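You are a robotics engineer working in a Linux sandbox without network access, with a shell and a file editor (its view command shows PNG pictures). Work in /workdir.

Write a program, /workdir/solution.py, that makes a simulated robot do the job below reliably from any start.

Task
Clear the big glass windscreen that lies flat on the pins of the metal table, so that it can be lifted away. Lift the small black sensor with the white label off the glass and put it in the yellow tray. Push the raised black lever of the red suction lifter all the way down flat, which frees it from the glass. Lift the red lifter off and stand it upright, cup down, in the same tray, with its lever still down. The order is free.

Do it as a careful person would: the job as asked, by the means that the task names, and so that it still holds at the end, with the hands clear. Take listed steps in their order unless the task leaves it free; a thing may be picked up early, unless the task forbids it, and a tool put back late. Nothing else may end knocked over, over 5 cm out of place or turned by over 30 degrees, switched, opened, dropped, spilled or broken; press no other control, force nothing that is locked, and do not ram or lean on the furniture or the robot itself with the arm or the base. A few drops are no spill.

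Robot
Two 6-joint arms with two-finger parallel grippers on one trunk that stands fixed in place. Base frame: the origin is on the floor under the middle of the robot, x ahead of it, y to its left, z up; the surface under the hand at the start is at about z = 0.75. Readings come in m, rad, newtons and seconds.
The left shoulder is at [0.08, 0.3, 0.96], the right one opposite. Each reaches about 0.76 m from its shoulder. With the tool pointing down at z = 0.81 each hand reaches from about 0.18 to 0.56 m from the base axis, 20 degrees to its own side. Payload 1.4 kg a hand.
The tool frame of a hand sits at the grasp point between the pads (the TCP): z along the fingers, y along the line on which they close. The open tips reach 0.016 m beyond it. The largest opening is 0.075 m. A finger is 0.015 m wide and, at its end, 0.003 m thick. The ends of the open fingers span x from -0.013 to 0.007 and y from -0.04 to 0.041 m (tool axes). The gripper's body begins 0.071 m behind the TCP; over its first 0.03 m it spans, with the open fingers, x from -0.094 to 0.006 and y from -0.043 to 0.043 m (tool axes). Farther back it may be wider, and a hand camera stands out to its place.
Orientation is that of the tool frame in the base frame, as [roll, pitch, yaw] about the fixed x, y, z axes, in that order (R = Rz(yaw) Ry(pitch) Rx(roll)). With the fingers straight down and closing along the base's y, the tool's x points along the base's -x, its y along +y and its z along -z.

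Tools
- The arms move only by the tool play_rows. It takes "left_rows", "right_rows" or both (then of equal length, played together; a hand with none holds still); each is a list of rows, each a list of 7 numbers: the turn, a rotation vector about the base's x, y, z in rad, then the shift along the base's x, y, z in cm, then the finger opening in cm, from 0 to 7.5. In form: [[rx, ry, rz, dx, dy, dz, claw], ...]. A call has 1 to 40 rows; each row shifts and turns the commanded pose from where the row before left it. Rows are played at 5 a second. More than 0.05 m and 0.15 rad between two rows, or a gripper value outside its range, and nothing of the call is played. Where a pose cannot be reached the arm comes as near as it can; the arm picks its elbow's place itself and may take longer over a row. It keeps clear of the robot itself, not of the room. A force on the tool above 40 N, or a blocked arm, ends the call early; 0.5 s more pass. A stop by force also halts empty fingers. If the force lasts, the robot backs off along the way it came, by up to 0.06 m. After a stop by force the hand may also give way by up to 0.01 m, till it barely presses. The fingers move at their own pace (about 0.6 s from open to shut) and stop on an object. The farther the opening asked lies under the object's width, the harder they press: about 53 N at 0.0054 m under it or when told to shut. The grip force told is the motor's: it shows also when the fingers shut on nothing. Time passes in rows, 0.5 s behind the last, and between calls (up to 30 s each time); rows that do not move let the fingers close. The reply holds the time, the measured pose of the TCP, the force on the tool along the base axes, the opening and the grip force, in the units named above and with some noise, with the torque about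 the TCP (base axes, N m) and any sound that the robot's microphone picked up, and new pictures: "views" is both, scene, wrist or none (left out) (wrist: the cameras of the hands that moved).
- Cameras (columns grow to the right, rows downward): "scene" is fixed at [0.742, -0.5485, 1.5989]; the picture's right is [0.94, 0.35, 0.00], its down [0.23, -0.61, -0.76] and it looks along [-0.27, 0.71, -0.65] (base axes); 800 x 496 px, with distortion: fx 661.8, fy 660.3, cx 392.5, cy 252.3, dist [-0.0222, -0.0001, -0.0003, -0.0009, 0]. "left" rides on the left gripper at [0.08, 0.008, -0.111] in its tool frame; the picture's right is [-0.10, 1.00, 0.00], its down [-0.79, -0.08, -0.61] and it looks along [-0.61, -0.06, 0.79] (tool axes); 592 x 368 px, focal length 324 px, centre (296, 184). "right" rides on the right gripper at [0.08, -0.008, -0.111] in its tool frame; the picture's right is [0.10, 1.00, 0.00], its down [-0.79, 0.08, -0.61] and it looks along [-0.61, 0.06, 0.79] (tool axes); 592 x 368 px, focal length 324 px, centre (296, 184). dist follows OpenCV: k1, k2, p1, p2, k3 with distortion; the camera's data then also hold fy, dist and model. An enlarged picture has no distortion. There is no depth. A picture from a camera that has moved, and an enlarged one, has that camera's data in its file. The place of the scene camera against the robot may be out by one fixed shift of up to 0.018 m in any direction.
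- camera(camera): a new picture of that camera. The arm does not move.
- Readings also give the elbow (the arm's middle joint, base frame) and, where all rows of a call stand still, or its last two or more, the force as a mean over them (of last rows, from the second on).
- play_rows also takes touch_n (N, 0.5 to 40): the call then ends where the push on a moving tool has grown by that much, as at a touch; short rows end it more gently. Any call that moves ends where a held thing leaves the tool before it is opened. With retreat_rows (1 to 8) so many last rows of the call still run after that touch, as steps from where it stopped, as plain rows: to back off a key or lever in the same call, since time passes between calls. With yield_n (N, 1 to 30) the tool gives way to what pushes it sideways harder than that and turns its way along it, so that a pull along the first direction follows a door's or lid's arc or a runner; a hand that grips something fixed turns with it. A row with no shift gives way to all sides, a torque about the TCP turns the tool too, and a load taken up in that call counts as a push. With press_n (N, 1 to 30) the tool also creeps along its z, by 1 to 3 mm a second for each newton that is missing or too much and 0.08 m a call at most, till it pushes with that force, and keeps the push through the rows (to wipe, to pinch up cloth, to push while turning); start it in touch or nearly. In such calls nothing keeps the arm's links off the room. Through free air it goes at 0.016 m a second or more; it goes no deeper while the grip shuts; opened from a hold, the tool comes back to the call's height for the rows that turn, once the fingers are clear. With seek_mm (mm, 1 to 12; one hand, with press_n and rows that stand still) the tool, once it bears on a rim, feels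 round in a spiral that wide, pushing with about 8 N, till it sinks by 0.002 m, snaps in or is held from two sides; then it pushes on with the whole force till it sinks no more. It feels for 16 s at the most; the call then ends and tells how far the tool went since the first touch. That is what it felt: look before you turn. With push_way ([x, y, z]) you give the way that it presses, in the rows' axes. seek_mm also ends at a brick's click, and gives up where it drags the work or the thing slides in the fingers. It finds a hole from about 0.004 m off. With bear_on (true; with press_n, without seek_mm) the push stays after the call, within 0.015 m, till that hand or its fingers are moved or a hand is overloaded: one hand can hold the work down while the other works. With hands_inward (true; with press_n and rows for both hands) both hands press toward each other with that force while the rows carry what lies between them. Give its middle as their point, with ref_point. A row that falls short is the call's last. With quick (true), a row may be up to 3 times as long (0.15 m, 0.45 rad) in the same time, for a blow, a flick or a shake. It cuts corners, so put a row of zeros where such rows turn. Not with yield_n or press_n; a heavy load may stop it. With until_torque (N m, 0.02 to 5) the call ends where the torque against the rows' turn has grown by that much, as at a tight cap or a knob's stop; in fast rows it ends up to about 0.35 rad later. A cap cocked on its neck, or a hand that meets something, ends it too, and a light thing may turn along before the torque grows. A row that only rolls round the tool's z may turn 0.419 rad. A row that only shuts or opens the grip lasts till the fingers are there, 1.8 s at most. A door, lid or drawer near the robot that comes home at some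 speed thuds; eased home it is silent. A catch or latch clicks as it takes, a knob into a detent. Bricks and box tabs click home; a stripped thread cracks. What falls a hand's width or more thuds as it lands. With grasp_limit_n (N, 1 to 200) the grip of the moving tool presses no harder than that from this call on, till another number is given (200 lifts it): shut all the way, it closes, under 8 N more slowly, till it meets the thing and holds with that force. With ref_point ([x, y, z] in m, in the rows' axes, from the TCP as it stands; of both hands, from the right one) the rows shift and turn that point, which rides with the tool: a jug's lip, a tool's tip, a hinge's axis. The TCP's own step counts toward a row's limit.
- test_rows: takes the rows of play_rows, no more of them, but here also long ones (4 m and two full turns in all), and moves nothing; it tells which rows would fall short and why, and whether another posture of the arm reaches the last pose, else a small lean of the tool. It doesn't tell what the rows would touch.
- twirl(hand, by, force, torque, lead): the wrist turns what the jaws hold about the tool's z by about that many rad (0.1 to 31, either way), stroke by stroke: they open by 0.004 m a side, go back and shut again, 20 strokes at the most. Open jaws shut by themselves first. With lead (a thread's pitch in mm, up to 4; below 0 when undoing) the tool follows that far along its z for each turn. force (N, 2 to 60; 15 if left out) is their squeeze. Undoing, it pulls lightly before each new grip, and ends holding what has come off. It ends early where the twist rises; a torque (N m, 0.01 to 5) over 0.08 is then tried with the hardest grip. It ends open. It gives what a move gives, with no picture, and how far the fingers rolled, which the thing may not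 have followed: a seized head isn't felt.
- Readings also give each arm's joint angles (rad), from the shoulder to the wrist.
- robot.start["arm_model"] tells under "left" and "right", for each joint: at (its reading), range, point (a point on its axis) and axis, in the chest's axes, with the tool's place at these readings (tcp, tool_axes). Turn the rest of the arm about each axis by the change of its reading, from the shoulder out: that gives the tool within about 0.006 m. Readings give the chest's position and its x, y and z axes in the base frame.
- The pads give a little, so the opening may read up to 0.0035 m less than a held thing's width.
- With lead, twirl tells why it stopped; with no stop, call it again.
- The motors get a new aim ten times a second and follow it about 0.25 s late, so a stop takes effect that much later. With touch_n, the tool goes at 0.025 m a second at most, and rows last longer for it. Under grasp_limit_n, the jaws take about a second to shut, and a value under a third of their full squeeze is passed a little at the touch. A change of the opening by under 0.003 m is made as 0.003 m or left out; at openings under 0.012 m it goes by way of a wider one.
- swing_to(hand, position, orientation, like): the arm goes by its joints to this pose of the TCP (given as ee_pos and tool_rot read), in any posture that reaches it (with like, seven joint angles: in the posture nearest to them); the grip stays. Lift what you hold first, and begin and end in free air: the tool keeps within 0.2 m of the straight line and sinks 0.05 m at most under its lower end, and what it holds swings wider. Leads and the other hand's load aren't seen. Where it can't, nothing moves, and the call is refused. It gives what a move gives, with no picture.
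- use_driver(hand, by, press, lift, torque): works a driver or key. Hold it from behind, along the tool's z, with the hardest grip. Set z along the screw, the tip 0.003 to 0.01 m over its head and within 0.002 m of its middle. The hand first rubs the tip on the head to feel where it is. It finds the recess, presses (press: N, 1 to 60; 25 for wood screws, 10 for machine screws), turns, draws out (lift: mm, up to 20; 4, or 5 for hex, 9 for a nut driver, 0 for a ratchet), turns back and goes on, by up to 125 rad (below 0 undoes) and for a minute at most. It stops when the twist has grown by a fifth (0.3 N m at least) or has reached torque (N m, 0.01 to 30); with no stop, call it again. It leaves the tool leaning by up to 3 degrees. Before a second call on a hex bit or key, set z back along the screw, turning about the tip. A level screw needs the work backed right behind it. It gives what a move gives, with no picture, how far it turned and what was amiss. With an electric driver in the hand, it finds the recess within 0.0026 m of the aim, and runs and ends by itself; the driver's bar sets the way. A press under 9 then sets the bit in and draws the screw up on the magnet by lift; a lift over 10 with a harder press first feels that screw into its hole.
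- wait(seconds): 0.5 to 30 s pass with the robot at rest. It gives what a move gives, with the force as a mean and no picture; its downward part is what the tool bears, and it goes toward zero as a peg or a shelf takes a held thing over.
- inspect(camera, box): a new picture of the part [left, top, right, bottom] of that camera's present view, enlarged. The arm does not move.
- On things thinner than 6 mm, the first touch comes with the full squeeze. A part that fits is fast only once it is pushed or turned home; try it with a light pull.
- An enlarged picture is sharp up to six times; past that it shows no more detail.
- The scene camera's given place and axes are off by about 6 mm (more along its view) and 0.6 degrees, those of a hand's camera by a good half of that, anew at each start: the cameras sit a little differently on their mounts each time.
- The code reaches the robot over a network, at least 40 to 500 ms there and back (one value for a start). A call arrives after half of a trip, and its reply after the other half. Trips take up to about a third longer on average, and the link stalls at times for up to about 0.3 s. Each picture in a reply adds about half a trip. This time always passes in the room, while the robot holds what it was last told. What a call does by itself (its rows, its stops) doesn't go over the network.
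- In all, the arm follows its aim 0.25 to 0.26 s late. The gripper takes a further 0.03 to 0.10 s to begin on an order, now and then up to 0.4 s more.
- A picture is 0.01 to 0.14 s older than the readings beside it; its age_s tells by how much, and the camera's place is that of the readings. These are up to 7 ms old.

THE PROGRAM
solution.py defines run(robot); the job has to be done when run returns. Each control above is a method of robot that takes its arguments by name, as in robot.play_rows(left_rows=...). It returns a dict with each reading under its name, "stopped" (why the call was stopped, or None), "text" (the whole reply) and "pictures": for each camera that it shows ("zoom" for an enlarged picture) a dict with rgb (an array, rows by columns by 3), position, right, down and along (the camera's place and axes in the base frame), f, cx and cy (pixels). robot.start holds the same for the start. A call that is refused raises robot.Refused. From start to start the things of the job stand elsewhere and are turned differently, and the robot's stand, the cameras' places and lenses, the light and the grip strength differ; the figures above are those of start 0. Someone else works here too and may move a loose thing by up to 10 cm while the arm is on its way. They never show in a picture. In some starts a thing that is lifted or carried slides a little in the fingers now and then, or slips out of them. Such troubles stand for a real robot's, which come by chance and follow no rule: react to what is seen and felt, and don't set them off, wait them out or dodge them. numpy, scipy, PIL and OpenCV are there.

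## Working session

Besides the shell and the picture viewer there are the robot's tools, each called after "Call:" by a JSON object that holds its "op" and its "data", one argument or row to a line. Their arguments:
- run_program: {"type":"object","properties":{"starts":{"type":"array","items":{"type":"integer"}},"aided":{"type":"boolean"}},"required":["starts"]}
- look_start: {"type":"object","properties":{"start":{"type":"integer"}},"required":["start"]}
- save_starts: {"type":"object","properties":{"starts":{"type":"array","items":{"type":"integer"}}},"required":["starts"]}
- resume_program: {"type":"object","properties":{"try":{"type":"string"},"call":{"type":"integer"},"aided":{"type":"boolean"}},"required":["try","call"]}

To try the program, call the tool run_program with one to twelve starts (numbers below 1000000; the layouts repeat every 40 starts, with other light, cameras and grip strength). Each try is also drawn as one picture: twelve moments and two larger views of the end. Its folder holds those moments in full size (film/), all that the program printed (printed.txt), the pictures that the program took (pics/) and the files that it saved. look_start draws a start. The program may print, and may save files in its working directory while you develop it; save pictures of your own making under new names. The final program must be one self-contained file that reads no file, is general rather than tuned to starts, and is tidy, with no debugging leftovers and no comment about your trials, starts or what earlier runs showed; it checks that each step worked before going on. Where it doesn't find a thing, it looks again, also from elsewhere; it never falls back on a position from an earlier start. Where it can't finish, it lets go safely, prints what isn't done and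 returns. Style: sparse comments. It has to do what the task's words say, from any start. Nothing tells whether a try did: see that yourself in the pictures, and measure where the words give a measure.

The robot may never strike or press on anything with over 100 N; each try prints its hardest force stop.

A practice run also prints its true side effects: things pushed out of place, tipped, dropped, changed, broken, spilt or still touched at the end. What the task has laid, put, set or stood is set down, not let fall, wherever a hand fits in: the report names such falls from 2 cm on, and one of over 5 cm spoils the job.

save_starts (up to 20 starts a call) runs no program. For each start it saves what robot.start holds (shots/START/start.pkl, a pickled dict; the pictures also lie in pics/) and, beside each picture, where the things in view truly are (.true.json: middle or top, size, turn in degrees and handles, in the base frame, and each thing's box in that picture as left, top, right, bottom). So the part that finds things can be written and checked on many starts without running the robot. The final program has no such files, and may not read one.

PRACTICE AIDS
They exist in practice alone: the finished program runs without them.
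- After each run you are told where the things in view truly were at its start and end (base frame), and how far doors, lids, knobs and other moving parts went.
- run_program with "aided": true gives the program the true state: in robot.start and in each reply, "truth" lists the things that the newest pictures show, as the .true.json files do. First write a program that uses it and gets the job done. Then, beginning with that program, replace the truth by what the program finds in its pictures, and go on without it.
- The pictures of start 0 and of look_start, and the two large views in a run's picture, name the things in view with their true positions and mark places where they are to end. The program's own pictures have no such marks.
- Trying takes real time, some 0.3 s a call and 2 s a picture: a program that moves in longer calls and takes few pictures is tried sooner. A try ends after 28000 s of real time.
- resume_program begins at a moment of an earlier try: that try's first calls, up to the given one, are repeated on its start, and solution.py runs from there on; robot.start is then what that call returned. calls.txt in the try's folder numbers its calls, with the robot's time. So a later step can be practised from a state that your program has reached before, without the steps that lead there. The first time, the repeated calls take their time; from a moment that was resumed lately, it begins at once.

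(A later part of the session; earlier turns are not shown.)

```bash
cd /workdir && cat > dev/ev.sh <<'E'
#!/bin/sh
grep -v "lever seen\|settle" /workdir/runs/$1/events.txt | sed 's/  */ /g; s/; the commanded.*//' | if [ -z "$3" ]; then sed 's/ l \[[^]]*\] y[-0-9]* t[-0-9None]*//'; else sed 's/ s \[[^]]*\] y[-0-9]* t[-0-9None]*//'; fi | cut -c1-150 | awk -v a=${2%-*} -v b=${2#*-} '$1>=a && $1<=b'
E
chmod +x dev/ev.sh; dev/ev.sh 027_start0 0-110 l | head -75; cat dev/d1.py; python3 dev/d1.py 027_start13 027_start34 027_start27
```

```text
 0 0.0 sight lifter scene ok NEW 1.00/1.0 d [nan nan nan] range 0.92 err [5 9 0 0]
 0 0.0 sight tray scene ok NEW 1.00/1.0 d [nan nan nan] range 1.13 err [-3 19 0 0]
 0 0.0 sight sensor scene ok NEW 1.07/1.0 -0.03/1.0 -0.01/1.0 -0.46/1.0 d [nan nan nan] range 0.82 err [ 6 13 -1 0]
 4 17.8 FETCH_SENSOR
 4 17.8 LOOK lifter
 6 33.7 travel right miss [ 0 1 -1] lean 52 q [ 0.51 0.68 0.73 0.81 -0.16 1.72] l [ 720 106 1005] y0 t6
 7 33.7 sight lifter hand ok 1.00/1.0 d [-25.2 17.5 14.4] range 0.33 err [0 2 0 0]
 7 33.7 sight sensor hand ok 0.90/1.0 d [-0.8 0.2 4.5] range 0.40 err [ 5 -2 -1 0]
 7 33.7 LOOK tray
 8 41.2 travel right miss [ 0 -4 -1] lean 15 q [0.89 0.51 1.27 1.24 0.2 0.29] l [ 720 106 1005] y0 t6
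 9 41.2 sight tray hand ok 0.94/1.0 d [-2.6 5.6 1.6] range 0.30 err [4 9 1 0]
 9 41.2 LOOK sensor
 11 54.1 travel right miss [1 0 3] lean 88 q [ 0.17 1.04 0.4 0.23 -0.82 -1.56] l [ 720 106 1005] y0 t6
 12 54.1 sight sensor hand ok 1.08/1.0 d [4.3 0.3 6.3] range 0.24 err [ 9 2 -1 0]
 12 54.1 SETBACK in fetch_sensor the right arm cannot get at the sensor
 12 54.1 PUSH_LEVER
 12 54.1 LOOK lifter
 16 79.5 travel left miss [-1 1 -2] lean 62 q [-0.32 0.32 1.18 0.54 0.03 1.61] l [ 720 106 1005] y0 t6
 17 79.5 sight lifter hand ok 1.00/1.0 d [33.2 19.3 -3.2] range 0.31 err [5 1 1 0]
 17 79.5 sight sensor hand MISS -1.54/1.0 d [0. 0. 0.] range 0.44 err [ 9 -1 -1 0]
 17 79.5 LOOK tray
 18 86.3 travel left miss [-4 1 -3] lean 13 q [-0.6 0.61 1.37 1.22 -0.18 0.34] l [ 720 106 1005] y0 t6
 19 86.3 sight tray hand ok 0.93/1.0 d [-8.8 6.3 7.4] range 0.26 err [1 3 1 0]
 19 86.3 LOOK lifter
 20 95.3 travel left miss [-2 0 15] lean 54 q [-0.24 0.57 0.74 0.78 0.13 -1.7 ] l [ 720 106 1005] y0 t6
 21 95.3 sight lifter hand ok 1.00/1.0 d [-2.7 3.7 2.1] range 0.30 err [3 2 1 0]
 21 95.3 APPROACH cost 0.0 lean 55
 22 97.3 grip 0 0.0 l [ 720 106 1005] y0 t6
 23 99.2 travel left miss [-2 1 0] lean 54 q [-0.2 0.64 0.78 0.66 0.14 -1.61] l [ 720 106 1005] y0 t6
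 24 99.2 sight lifter hand ok 0.99/1.0 d [-0.3 1.1 0.4] range 0.25 err [3 2 1 0]
 25 100.8 slide [-1 0 -2] [ 678 117 1073] l [ 720 106 1005] y0 t6 51.9
 26 103.5 slide [-3 -5 16] [ 676 109 1064] l [ 720 105 1005] y0 t6 49.9
 27 105.7 slide [-8 -6 -3] [ 664 107 1039] l [ 720 105 1005] y0 t6 28.6
 28 107.9 ['heard: click']
 28 107.9 slide [ -7 -4 -19] [ 657 108 1013] l [ 720 106 1005] y0 t6 -0.0
 29 110.2 slide [-3 -2 -8] [ 655 109 1012] l [ 720 106 1005] y0 t6 -0.0
 30 112.2 slide [ 1 -1 5] [ 656 108 1010] l [ 720 106 1005] y0 t6 -0.0
 31 114.4 slide [ 1 -2 -4] [ 632 113 1052] l [ 720 106 1005] y0 t6 -0.0
 31 114.4 FETCH_LIFTER
 31 114.4 LOOK lifter
 33 128.8 travel left miss [-1 0 -1] lean 76 q [-0.38 0.47 1.2 0.04 -0.12 1.52] l [ 720 106 1005] y0 t6
 34 128.8 sight lifter hand ok 1.00/1.0 d [0.3 3. 0.3] range 0.27 err [2 3 1 0]
 34 128.8 sight sensor hand MISS -2.70/1.0 d [0. 0. 0.] range 0.39 err [ 8 0 -1 0]
 34 128.8 APPROACH cost 1.7 lean 72
 35 131.0 grip 0.048 0.0475 l [ 720 106 1005] y0 t6
 36 133.1 travel left miss [2 0 1] lean 72 q [-0.38 0.52 1.23 0.02 -0.11 1.34] l [ 720 106 1005] y0 t6
 37 133.1 sight lifter hand ok 0.99/1.0 d [ 0.6 -0.4 -0.7] range 0.23 err [2 3 1 0]
 37 133.1 sight sensor hand MISS -2.28/1.0 d [0. 0. 0.] range 0.36 err [ 7 0 -1 0]
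 38 134.8 slide [ 1 0 -3] [ 680 128 1055] l [ 720 106 1005] y0 t6 -0.0
 42 142.0 slide [0 0 5] [ 724 115 1047] l [ 720 106 1005] y0 t6 -0.0
 46 147.7 grip 0 0.0211 l [ 720 106 1005] y0 t6
 50 151.1 slide [ -3 1 -10] [ 721 116 1047] HELD[2 4 3] l [ 715 108 1007] y0 t5 -0.0
 54 154.6 slide [-1 0 1] [ 724 115 1073] HELD[1 5 3] l [ 719 106 1033] y0 t5 -0.0
 58 158.1 slide [-2 2 3] [ 723 117 1090] HELD[2 6 3] l [ 718 107 1051] y0 t6 -0.0
 58 158.1 PLACE_LIFTER
 58 158.1 APPROACH cost 1.0 lean 62
 70 169.2 travel left miss [-2 -3 -3] lean 61 q [-1.04 0.35 1.94 0.06 -0.91 0.72] HELD[ 0 6 -1] l [392 52 863] y17 t9 tray[33 9]
 71 169.2 hold [-0.2 0.2 -0.1] [ 0. -1.4 1.2]
 71 169.2 sight tray hand MISS 0.12/0.1 d [0. 0. 0.] range 0.23 err [1 3 0 0]
 71 169.2 sight sensor hand MISS -1.32/1.0 d [0. 0. 0.] range 0.53 err [ 7 0 -1 0]
 72 169.2 sight tray scene ok 1.00/1.0 d [-0.5 -0.1 1.5] range 1.13 err [0 3 0 0]
 75 172.8 slide [-2 -3 -2] [399 61 898] HELD[1 5 1] l [391 53 862] y17 t8 tray[31 9] -0.0
 78 175.5 spot [26 7 12] yaw 80 tilt 8 tray err [0 3 0 0]
 84 180.6 slide [0 0 0] [401 64 857] HELD[2 6 1] l [392 55 821] y17 t8 tray[30 11] -0.0
 88 184.1 slide [1 0 3] [402 64 845] HELD[1 6 1] l [394 55 809] y18 t7 tray[30 11] -0.0
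 93 189.8 grip 0.048 0.048 l [391 54 802] y18 t0 tray[30 7]
 94 192.8 slide [ 1 -1 -2] [362 60 864] l [391 54 802] y18 t0 tray[30 7] -0.0
 94 192.8 LOOK lifter
 95 195.2 travel left miss [ 0 1 -1] lean 67 q [-1.23 0.48 1.95 0.11 -1.1 0.66] l [391 54 802] y18 t0 tray[30 7]
 96 195.2 sight lifter hand ok 0.97/1.0 d [1.5 0.2 3.5] range 0.24 err [ 3 4 1 -1]
 96 195.2 sight sensor hand MISS -3.29/1.0 d [0. 0. 0.] range 0.57 err [ 8 0 -1 0]
 96 195.2 FETCH_SENSOR
 96 195.2 LOOK sensor
 98 213.7 travel left miss [-1 1 4] lean 84 q [-0.44 0.98 0.48 0.1 -0.29 -1.78] l [391 54 802] y18 t0 tray[30 7]
 99 213.7 sight sensor hand ok 1.03/1.0 d [ 1.4 -0.1 6.7] range 0.24 err [ 9 0 -2 0]
exec(open('dev/lib.py').read())
import re
for run in sys.argv[1:]:
    L=pickle.load(open(f'runs/{run}/log.pkl','rb')); E=open(f'runs/{run}/events.txt').read().split('\n'); by={e['n']:e for e in L[1:]}
    ns=[int(l.split()[0]) for l in E if 'DRAG_SENSOR' in l]; print(run)
    errs={s:np.array([float(x) for x in re.findall(r'-?\d+\.\d*',l)[1:]]) for l in E for s in SIDES if re.match(r' *\d+ +[\d.]+ %s \['%s,l)}
    b=Belief(L[0])
    for s in SIDES: b.x[b.part[s]]=errs[s]*np.r_[[DEG]*6,[.001]*3,[DEG]*3,[.001]*3]
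    def S(n):
        for k in range(n,0,-1):
            for t in by[k]['reply'].get('truth') or []:
                if t['name']=='rain sensor': return np.array(t['centre'])
    for n in ns[:14]:
        side=[s for s in SIDES if s+'_rows' in by[n+1]['args']][0]; r=lambda k:by[n+k]['reply']
        T=[b.frames(side,joint_angles(r(k),side))[-1] for k in (1,2,3)]
        lean=np.degrees(np.arccos(-T[1][2,2])); az=np.arctan2(T[1][1,2],T[1][0,2]); roll=heading(inverse(pointing(az,lean*DEG))@T[1])/DEG
        sp=spheres_at(T[1],hand_spheres(0,b.camera(side))); body=sp[hand_spheres(0,b.camera(side))[:,2]<-0.05]; low=(body[:,2]-body[:,3]).min()
        tip=position(T[1]@shift(*TIP)); u=np.array([np.cos(az),np.sin(az),0])
        d=position(T[2])-position(T[1]); print(' ',n,side[0],'lean %.0f roll %4.0f'%(lean,roll),'out %3.0f side %3.0f tipz %2.0f low %2.0f'%(1000*(tip-S(n+2))@u,1000*np.cross(u,tip-S(n+2))[2],1000*(tip[2]-S(n)[2]-0.011),1000*(low-S(n)[2]+0.011)),'moved %3.0f/%3.0f'%(1000*(S(n+3)-S(n+2))@d/np.linalg.norm(d),1000*np.linalg.norm(d)),'Fz',[r(k)[side+'_force'][2] for k in (0,1,2,3)],'elbow %.2f'%joint_angles(r(2),side)[2])
027_start13
  104 l lean 67 roll  -95 out   8 side  -3 tipz -2 low 11 moved   0/ 20 Fz [-1.0, 1.2, 3.8, 3.0] elbow 0.43
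  120 l lean 67 roll  -95 out  10 side  -4 tipz -1 low 11 moved   0/ 19 Fz [0.3, 1.8, 4.5, 3.4] elbow 0.41
  134 l lean 67 roll  -95 out  12 side  -2 tipz -1 low 11 moved   0/ 22 Fz [0.6, 0.9, 3.3, 4.2] elbow 0.41
  150 l lean 67 roll  -88 out   8 side  -2 tipz -1 low 18 moved   1/ 21 Fz [-1.2, -0.3, 3.5, 2.9] elbow 0.42
  166 l lean 67 roll  -95 out  11 side   0 tipz -1 low 11 moved   0/ 21 Fz [-0.8, 0.9, 3.8, 3.2] elbow 0.42
  180 l lean 67 roll  -95 out  11 side  -1 tipz -1 low 10 moved   0/ 21 Fz [-0.3, 0.1, 4.6, 3.6] elbow 0.43
  195 l lean 67 roll  -95 out  12 side  -2 tipz -0 low 11 moved   1/ 21 Fz [-1.4, 0.8, 2.2, 3.0] elbow 0.42
  210 l lean 67 roll  -95 out  12 side  -1 tipz -1 low  9 moved   0/ 21 Fz [-0.8, 1.3, 3.5, 3.1] elbow 0.43
  224 l lean 67 roll  -88 out  12 side   1 tipz -0 low 18 moved   1/ 21 Fz [0.3, 0.2, 3.9, 2.9] elbow 0.40
  239 l lean 67 roll  -89 out   8 side   0 tipz -1 low 18 moved   0/ 20 Fz [0.5, 0.8, 3.4, 3.9] elbow 0.48
  256 l lean 67 roll  -88 out   6 side   1 tipz -1 low 17 moved   1/ 20 Fz [0.8, 0.0, 4.5, 3.8] elbow 0.53
  269 l lean 67 roll  -88 out   9 side  -4 tipz -1 low 17 moved   0/ 21 Fz [1.0, 1.1, 4.3, 3.3] elbow 0.49
  283 l lean 73 roll   89 out  41 side  -7 tipz  0 low  7 moved  42/ 50 Fz [1.0, 1.6, 4.2, 2.4] elbow 0.24
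  298 l lean 64 roll  -88 out  34 side  -1 tipz -3 low 20 moved  41/ 42 Fz [1.9, 0.2, 4.9, 3.2] elbow 0.65
027_start34
  95 l lean 73 roll   88 out  -2 side  -6 tipz  4 low 11 moved   0/ 13 Fz [-1.0, -0.5, 4.7, 3.7] elbow 0.29
  107 l lean 73 roll   88 out  -1 side  -9 tipz  4 low 11 moved   1/ 13 Fz [0.3, -0.3, 4.1, 4.0] elbow 0.28
  119 l lean 73 roll   88 out  -1 side  -6 tipz  4 low 11 moved   0/ 13 Fz [0.3, 0.6, 4.5, 3.4] elbow 0.30
  131 l lean 73 roll   88 out   0 side  -7 tipz  5 low 11 moved   0/ 14 Fz [-0.7, -1.0, 5.3, 3.1] elbow 0.27
  144 l lean 73 roll   88 out  -0 side  -9 tipz  4 low 11 moved   1/ 14 Fz [-0.2, 0.5, 4.8, 5.0] elbow 0.30
  156 l lean 73 roll   88 out  -2 side  -6 tipz  4 low 11 moved   0/ 13 Fz [-1.6, -0.4, 5.1, 4.7] elbow 0.34
  170 l lean 73 roll   88 out   0 side  -7 tipz  4 low 11 moved   1/ 12 Fz [-1.8, 2.4, 4.8, 5.0] elbow 0.30
  184 l lean 74 roll   88 out   3 side  -7 tipz  4 low 10 moved   1/ 11 Fz [0.9, -0.1, 4.2, 3.2] elbow 0.26
  200 l lean 73 roll   88 out   2 side  -6 tipz  4 low 12 moved   0/ 11 Fz [-1.9, 1.8, 5.0, 4.1] elbow 0.25
  216 l lean 73 roll   88 out   2 side  -7 tipz  5 low 12 moved   0/ 11 Fz [-1.2, 0.3, 5.4, 3.2] elbow 0.28
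  232 l lean 73 roll   88 out   1 side  -6 tipz  3 low 11 moved   0/ 11 Fz [-2.0, -0.1, 4.1, 3.0] elbow 0.30
  245 l lean 74 roll   88 out   3 side  -6 tipz  4 low 10 moved   0/ 12 Fz [-0.3, -0.6, 5.0, 3.8] elbow 0.28
  258 l lean 73 roll   88 out   1 side  -5 tipz  3 low 11 moved   0/ 11 Fz [-0.6, 0.5, 5.0, 5.2] elbow 0.28
  273 l lean 72 roll   88 out  -0 side  -6 tipz  5 low 13 moved   0/ 10 Fz [0.1, -0.4, 4.9, 3.4] elbow 0.31
027_start27
  41 r lean 69 roll   88 out   1 side  -1 tipz -2 low 12 moved   9/ 18 Fz [-2.7, -1.4, 4.6, 4.7] elbow 0.25
  60 r lean 69 roll   88 out   5 side  -3 tipz -3 low 12 moved  25/ 31 Fz [2.0, -0.6, 5.6, 3.2] elbow 0.33
  73 r lean 71 roll   88 out  36 side  -5 tipz -5 low  5 moved  31/ 35 Fz [1.9, -2.6, 6.1, 4.3] elbow 0.38
```

```bash
cd /workdir && python3 dev/d1.py 019_start10 019_start16 019_start27 019_start39 019_start34 020_start34 018_start5 018_start1 2>&1 | sed 's/  */ /g; s/Fz.*//' | awk '/^0/{print; n=0; next} n++<9'; cat dev/x2.py | head -40
```

```text
019_start10
 16 r lean 68 roll -92 out 3 side 4 tipz 2 low 16 moved 9/ 11 
 32 r lean 66 roll -90 out 5 side 3 tipz 0 low 19 moved 76/ 83 
 47 r lean 61 roll -75 out 45 side -2 tipz -1 low 27 moved 70/ 72 
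019_start16
 20 l lean 72 roll -84 out 1 side 2 tipz 4 low 14 moved 11/ 13 
 32 l lean 70 roll -84 out 4 side 2 tipz 4 low 17 moved 50/ 51 
019_start27
 60 l lean 73 roll 86 out -4 side -10 tipz -1 low 6 moved 12/ 12 
 74 l lean 68 roll -93 out -6 side -5 tipz -3 low 8 moved 39/ 43 
 87 l lean 69 roll -91 out 30 side -8 tipz -3 low 11 moved 101/103 
019_start39
 20 r lean 70 roll -62 out 3 side -3 tipz 2 low 18 moved 0/ 17 
 41 r lean 72 roll 88 out 47 side -1 tipz -2 low 8 moved 50/ 53 
 59 r lean 68 roll -60 out 42 side 3 tipz -1 low 18 moved 71/ 72 
019_start34
 59 l lean 73 roll 82 out -12 side 1 tipz 5 low 12 moved 0/ 11 
 71 l lean 74 roll 87 out -14 side -3 tipz 5 low 11 moved 11/ 13 
 83 l lean 72 roll 84 out -12 side -3 tipz 6 low 14 moved 0/ 15 
 96 l lean 73 roll 83 out -12 side 0 tipz 4 low 12 moved 1/ 10 
 112 l lean 73 roll 87 out -8 side -6 tipz 5 low 12 moved 1/ 11 
 129 l lean 70 roll -93 out -10 side 5 tipz 4 low 12 moved 0/ 11 
 145 l lean 71 roll 82 out -13 side -1 tipz 5 low 15 moved 1/ 10 
 158 l lean 70 roll 86 out -6 side -3 tipz 5 low 18 moved 0/ 8 
 173 l lean 70 roll 86 out -11 side 0 tipz 5 low 17 moved 0/ 9 
020_start34
018_start5
018_start1

class Quit(Exception): pass
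def fetch_test(s):
    b = s.belief; arm = s.nearest(b.pose('sensor'))
    s.acquaint(arm); s.look(arm, SENSOR, s.facing(arm, b.pose('sensor'))); arm.grip(0)
    az = bearing(arm.base, b.pose('sensor')); u = np.array([np.cos(az), np.sin(az), 0])
    sense = lambda: true_pose('sensor')[0].copy()
    for lean, roll in ((71, 86), (71, -90), (71, -65), (68, 100)):
        O = pointing(az, lean * DEG, roll * DEG); out = []
        top = position(b.pose('sensor') @ shift(z=0.025)) - 0.006 * u
        try:
            s.look(arm, SENSOR, arm.solve(placed(O, top - 0.02 * u + [0, 0, 0.02], TIP)))
        except Setback as e: print(e); continue
        offset = position(b.pose('sensor') @ shift(z=0.011)) - sense()
        for N in (1.5, 4, 8, 13):
            top = sense() + offset + [0, 0, 0.014] - 0.004 * u
            at = lambda d, z: placed(O, top + d * u + [0, 0, z], TIP)
            while slack(arm.solve(np.array([at(0, 0.015), at(0, 0)]))).min() < 0.08: top = top - 0.002 * u
            s.travel(arm, arm.solve(at(0, 0.015))); arm.settle(0.003, 1)
            arm.slide(at(0, 0.0), pace=0.005)
            arm.slide(at(0, 0), pace=0.005, force=(0, 0, -N))
            p1, t1 = sense(), position(arm.tool() @ shift(*TIP))
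            arm.slide(at(-0.012, 0), pace=0.004, force=np.array([0, 0, -N]) - 0.8 * N * u)
            p2, t2 = sense(), position(arm.tool() @ shift(*TIP)); tl = true_pose('sensor')[2]
            arm.slide(at(-0.012, 0)); arm.slide(at(-0.012, 0.015))
            out.append('%3.0f/%3.0f o%.0f z%.0f t%d e%.2f' % (1000 * (p2 - p1) @ u, 1000 * (t2 - t1) @ u, 1000 * (t1 - p1 - offset) @ u, 1000 * (t1 - p1 - offset)[2] - 11, tl, arm.q[2]))
        print(lean, roll, ' | '.join(out))
    raise Quit
Job.fetch_sensor = fetch_test
Job.sensor_plan = lambda s, arms: Plan()
```

```bash
cd /workdir && ls && wc -l dev/src/*.py && cat dev/src/1_geometry.py dev/src/5_arm.py
```

```text
dev
pics
runs
shots
solution.py
start0
  145 dev/src/1_geometry.py
  306 dev/src/2_vision.py
  200 dev/src/3_belief.py
  109 dev/src/4_room.py
  149 dev/src/5_arm.py
  296 dev/src/6_plans.py
  363 dev/src/7_job.py
 1568 total
"""Clears the windscreen: the sensor and the released suction lifter go into the yellow tray."""
from collections import Counter, namedtuple
from contextlib import suppress

import cv2
import numpy as np
from scipy.ndimage import binary_fill_holes
from scipy.optimize import least_squares
from scipy.sparse.csgraph import dijkstra
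from scipy.spatial.transform import Rotation

DEG = np.pi / 180
X, Y, Z = 0, 1, 2


class Setback(Exception):
    """A step did not work out."""


# ---------------------------------------------------------------- poses (4 x 4, with any leading axes)

def turn(axis, angle):
    T = np.zeros(np.shape(angle) + (4, 4))
    i, j = (axis + 1) % 3, (axis + 2) % 3
    T[..., axis, axis] = T[..., 3, 3] = 1
    T[..., i, i] = T[..., j, j] = np.cos(angle)
    T[..., j, i] = np.sin(angle)
    T[..., i, j] = -np.sin(angle)
    return T


def shift(x=0.0, y=0.0, z=0.0):
    p = np.stack(np.broadcast_arrays(x, y, z), -1)
    T = np.tile(np.eye(4), p.shape[:-1] + (1, 1))
    T[..., :3, 3] = p
    return T


def position(T):
    return T[..., :3, 3]


def heading(T):
    return np.arctan2(T[..., 1, 0], T[..., 0, 0])


def tilt(T):
    return np.arccos(np.clip(T[..., 2, 2], -1, 1))


def inverse(T):
    return np.linalg.inv(T)


def apply(T, points):
    return points @ np.swapaxes(T[..., :3, :3], -1, -2) + T[..., None, :3, 3]


def placed(T, point, local=(0, 0, 0)):
    """T's orientation, with its point `local` at `point`."""
    offset = np.asarray(point) - (position(T) + np.einsum('...ij,...j->...i', T[..., :3, :3], local))
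    return shift(*np.moveaxis(offset, -1, 0)) @ T


def twist(v):
    """The pose for [rotation vector, shift]."""
    T = shift(*np.moveaxis(v[..., 3:], -1, 0))
    T[..., :3, :3] = Rotation.from_rotvec(v[..., :3]).as_matrix()
    return T


def untwist(T):
    return np.concatenate([Rotation.from_matrix(T[..., :3, :3]).as_rotvec(), position(T)], -1)


def pointing(azimuth, lean, roll=0.0):
    """Fingers leaning from straight down toward `azimuth`."""
    return turn(Z, azimuth) @ turn(Y, np.pi - lean) @ turn(Z, roll)


def raised(T, height):
    return shift(z=height) @ T


def line(A, B, n=12):
    s = np.linspace(0, 1, n)[:, None]
    turned = A @ twist(s * untwist(inverse(A) @ B) * [1, 1, 1, 0, 0, 0])
    return placed(turned, position(A) + s * (position(B) - position(A)))


def grid(*axes):
    return [a.ravel() for a in np.meshgrid(*axes, indexing='ij')]


# ---------------------------------------------------------------- kinematics

UPPER_ARM, FOREARM, WRIST, ELBOW_CRANK, STRAIGHTEST = 0.264, 0.25224, 0.0738, 0.2402, 0.16
JOINT_AXES = (Z, Y, Y, Y, X, Z)
JOINT_PLACES = (shift(), shift(x=0.02), shift(z=UPPER_ARM), shift(z=FOREARM), shift(z=WRIST), shift())
TOOL = shift(0.0441, 0, 0.1667)
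JOINT_LOW = np.array([-2.4, -1.4, 0.06, -1.22, -1.4, -1.87])
JOINT_HIGH = np.array([2.4, 1.95, 2.76, 1.7, 1.4, 1.87])


def forward(base, q):
    """The frames of the six joints and of the tool."""
    frames = [base]
    for k, (axis, place) in enumerate(zip(JOINT_AXES, JOINT_PLACES)):
        frames.append(frames[-1] @ place @ turn(axis, q[..., k]))
    return frames[1:] + [frames[-1] @ TOOL]


def backward(base, T):
    """Joint angles for a tool pose. The arm stretches toward a pose that is just too far; beyond that they are absurd."""
    W = inverse(base) @ T @ inverse(TOOL)
    swing = np.arctan2(W[..., 1, 3], W[..., 0, 3])
    M = turn(Z, -swing) @ W
    pitch = np.arctan2(M[..., 0, 2], M[..., 2, 2]) % (2 * np.pi)
    out, up = M[..., 0, 3] - 0.02 - WRIST * np.sin(pitch), M[..., 2, 3] - WRIST * np.cos(pitch)
    bend = (out ** 2 + up ** 2 - UPPER_ARM ** 2 - FOREARM ** 2) / (2 * UPPER_ARM * FOREARM)
    elbow = np.where(bend > 1.02, -9, np.arccos(np.clip(bend, -1, np.cos(STRAIGHTEST))))
    shoulder = np.arctan2(out, up) - np.arctan2(FOREARM * np.sin(elbow), UPPER_ARM + FOREARM * np.cos(elbow))
    yaw = -np.arcsin(np.clip(M[..., 1, 2], -1, 1))
    return np.stack([swing, shoulder, elbow, pitch - shoulder - elbow, yaw, np.arctan2(M[..., 1, 0], M[..., 1, 1])], -1)


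def leverage(frames, local):
    """Joint torques for one newton that hangs from a point of the tool."""
    point = position(frames[-1] @ shift(*local))
    return np.stack([-np.cross(F[..., :3, axis], point - position(F))[..., 2]
                     for F, axis in zip(frames, JOINT_AXES)], -1)


def slack(q):
    return np.minimum(q - JOINT_LOW, JOINT_HIGH - q).min(-1)


def joint_angles(reply, side):
    q, sign = np.array(reply[side + '_joint angles']), 1 if side == 'right' else -1
    return np.array([sign * q[0], q[1], q[3] - ELBOW_CRANK, q[4] + ELBOW_CRANK, sign * (q[5] - np.pi / 2), sign * q[6]])


def arm_base(start, side):
    points = np.array(start['arm_model'][side]['point']) + start['chest position']
    return shift(points[0, X], points[0, Y], points[1, Z])


# ---------------------------------------------------------------- one soft arm

STIFFNESS = np.array([80, 80, 80, 12, 10, 10.0])
FRICTION = np.array([0.22, 0.6, 0.35, 0.38, 0.2, 0.28]) * DEG
OPEN = 0.075
PARKED = dict(left=np.array([0.9, -0.5, 1.9, 0.45, 0, 0]), right=np.array([-0.9, -0.5, 1.9, 0.45, 0, 0]))


class Arm:
    def __init__(self, robot, side, belief):
        self.robot, self.side, self.belief = robot, side, belief
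        self.base = belief.base[side]
        self.note(robot.start)
        self.goal, self.aim = self.q.copy(), self.q.copy()
        self.way, self.trim = np.zeros(6), np.zeros(6)
        self.claw, self.load = OPEN, 0.0
        self.held, self.hold = None, np.eye(4)
        self.lens = View(robot.start['pictures'][side], None)

    def state(self):
        """The opening of the fingers, and their cargo."""
        return (self.width, (self.held, self.hold)) if self.held else (self.claw, None)

    def emptied(self):
        return bool(self.held) and self.width < 0.012

    def unhidden(self):
        """The part of the camera's picture that the fingers and their cargo leave free."""
        parts = [finger(sign, self.state()[0])[:, :3] for sign in (-1, 1)]
        if self.held:
            parts += [apply(inverse(self.hold), part) for part in BODIES[self.held]]
        return ~self.lens.cover(parts, inverse(self.belief.camera(self.side)))

    def note(self, reply):
        self.q = joint_angles(reply, self.side)
        self.width = reply[self.side + '_gripper_width']

    def tool(self, q=None):
        return self.belief.frames(self.side, self.q if q is None else q, self.load)[-1]

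    def solve(self, T):
        return self.belief.readings(self.side, T, self.load)

    def reach(self, T):
        q = self.solve(T)
        if slack(q).min() < 0:
            raise Setback(f'the {self.side} arm cannot reach that')
        return q

    def aims(self, path, force=(0, 0, 0)):
        """Commands that make up for the load and for the force that the fingers are to exert."""
        frames = forward(self.base, path)
        torque = -self.load * leverage(frames, (0, 0, 0))
        for k, (F, axis) in enumerate(zip(frames, JOINT_AXES)):
            torque[:, k] += (np.cross(F[:, :3, axis], position(frames[-1]) - position(F)) * force).sum(-1)
        return path + torque / STIFFNESS + self.trim

    def swing(self, aim):
        T = forward(self.base, aim)[-1]
        reply = self.robot.swing_to(hand=self.side, position=position(T).tolist(),
                                    orientation=Rotation.from_matrix(T[:3, :3]).as_euler('xyz').tolist())
        self.aim = aim
        return reply

    def anchor(self, aim):
        """Rows are steps from the commanded pose; this pins that pose down."""
        with suppress(self.robot.Refused):
            self.note(self.swing(aim))

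    def check(self, reply):
        self.note(reply)
        if reply['stopped']:
            self.goal, self.aim = self.q.copy(), self.q.copy()
            self.anchor(self.aims(self.q[None])[0] if self.load and not self.emptied() else self.aim)
            raise Setback(f'the {self.side} arm was stopped ({reply["stopped"]})')

    def play(self, aims, rest):
        aims = np.vstack([self.aim, aims])
        T = forward(self.base, aims)[-1]
        parts = 1 + np.maximum(np.linalg.norm(np.diff(position(T), axis=0), axis=1) // 0.045,
                               np.abs(np.diff(aims, axis=0)).sum(1) // 0.145).astype(int)
        aims = np.vstack([aims[:1]] + [np.linspace(a, b, n + 1)[1:] for a, b, n in zip(aims, aims[1:], parts)])
        T = forward(self.base, np.vstack([aims] + [aims[-1]] * rest))[-1]
        rows = np.c_[untwist(T[1:] @ inverse(T[:-1]))[:, :3], 100 * np.diff(position(T), axis=0),
                     np.full(len(T) - 1, 100 * self.claw)]
        for batch in np.array_split(rows, 1 + (len(rows) - 1) // 40):
            self.check(self.robot.play_rows(**{self.side + '_rows': batch.tolist()}))
        self.aim = aims[-1]

    def hop(self, aims):
        """Rows take the sag of a loaded wrist for a blockage and then let it sink; short swings do not."""
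        for aim in aims[::-2][::-1]:
            try:
                self.check(self.swing(aim))
            except self.robot.Refused:
                self.play(aim[None], 0)
        self.check(self.robot.wait(seconds=0.6))

    def send(self, aims, rest=1):
        aims = np.clip(aims, JOINT_LOW - 0.03, JOINT_HIGH + 0.03)
        if self.load:
            self.hop(aims)
        else:
            self.play(aims, rest)
        if self.emptied():
            raise Setback(f'the {self.held} slipped out of the fingers')

    def follow(self, path, pace=0.035, force=(0, 0, 0), rest=1):
        """Runs smoothly through joint readings, at about `pace` metres a row."""
        path = np.vstack([self.goal, path])
        steps = np.linalg.norm(np.diff(position(forward(self.base, path)[-1]), axis=0), axis=1)
        along = np.r_[0, np.cumsum(np.maximum(steps, 0.3 * np.abs(np.diff(path, axis=0)).max(1)) + 1e-9)]
        speed = np.ones(int(along[-1] / pace) + 3)
        speed[0], speed[-2:] = 0.5, (0.6, 0.25)
        marks = np.r_[0, np.cumsum(speed)] * along[-1] / speed.sum()
        path = np.stack([np.interp(marks, along, joint) for joint in path.T], 1)
        ways = []
        for step in np.diff(path, axis=0):
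            self.way = np.clip(self.way + step / 0.002, -1, 1)
            ways.append(self.way)
        self.goal = path[-1]
        self.send(self.aims(path[1:], force) + FRICTION * ways, rest)

    def miss(self):
        return position(self.tool()) - position(self.tool(self.goal))

    def settle(self, within=0.002, tries=4):
        for _ in range(tries):
            if np.linalg.norm(self.miss()) < within:
                break
            error = self.goal - self.q
            way = np.where(np.abs(error) > 0.0015, np.sign(error), self.way)
            self.trim = np.clip(self.trim + np.where(way * self.way > 0, 0.9, 0.3) * error, -0.07, 0.07)
            self.way = way
            self.send(np.linspace(self.aim, self.aims(self.goal[None])[0] + FRICTION * way, 4)[1:])

    def slide(self, *poses, pace=0.012, force=(0, 0, 0)):
        """Moves the tool straight from pose to pose."""
        lines = [line(A, B)[1:] for A, B in zip([self.tool(self.goal), *poses], poses)]
        self.follow(self.reach(np.vstack(lines)), pace, force)

    def grip(self, claw):
        self.claw = claw
        self.send(self.aim[None], rest=3)

    def forget_cargo(self):
        self.held, self.hold, self.load = None, np.eye(4), 0.0
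```

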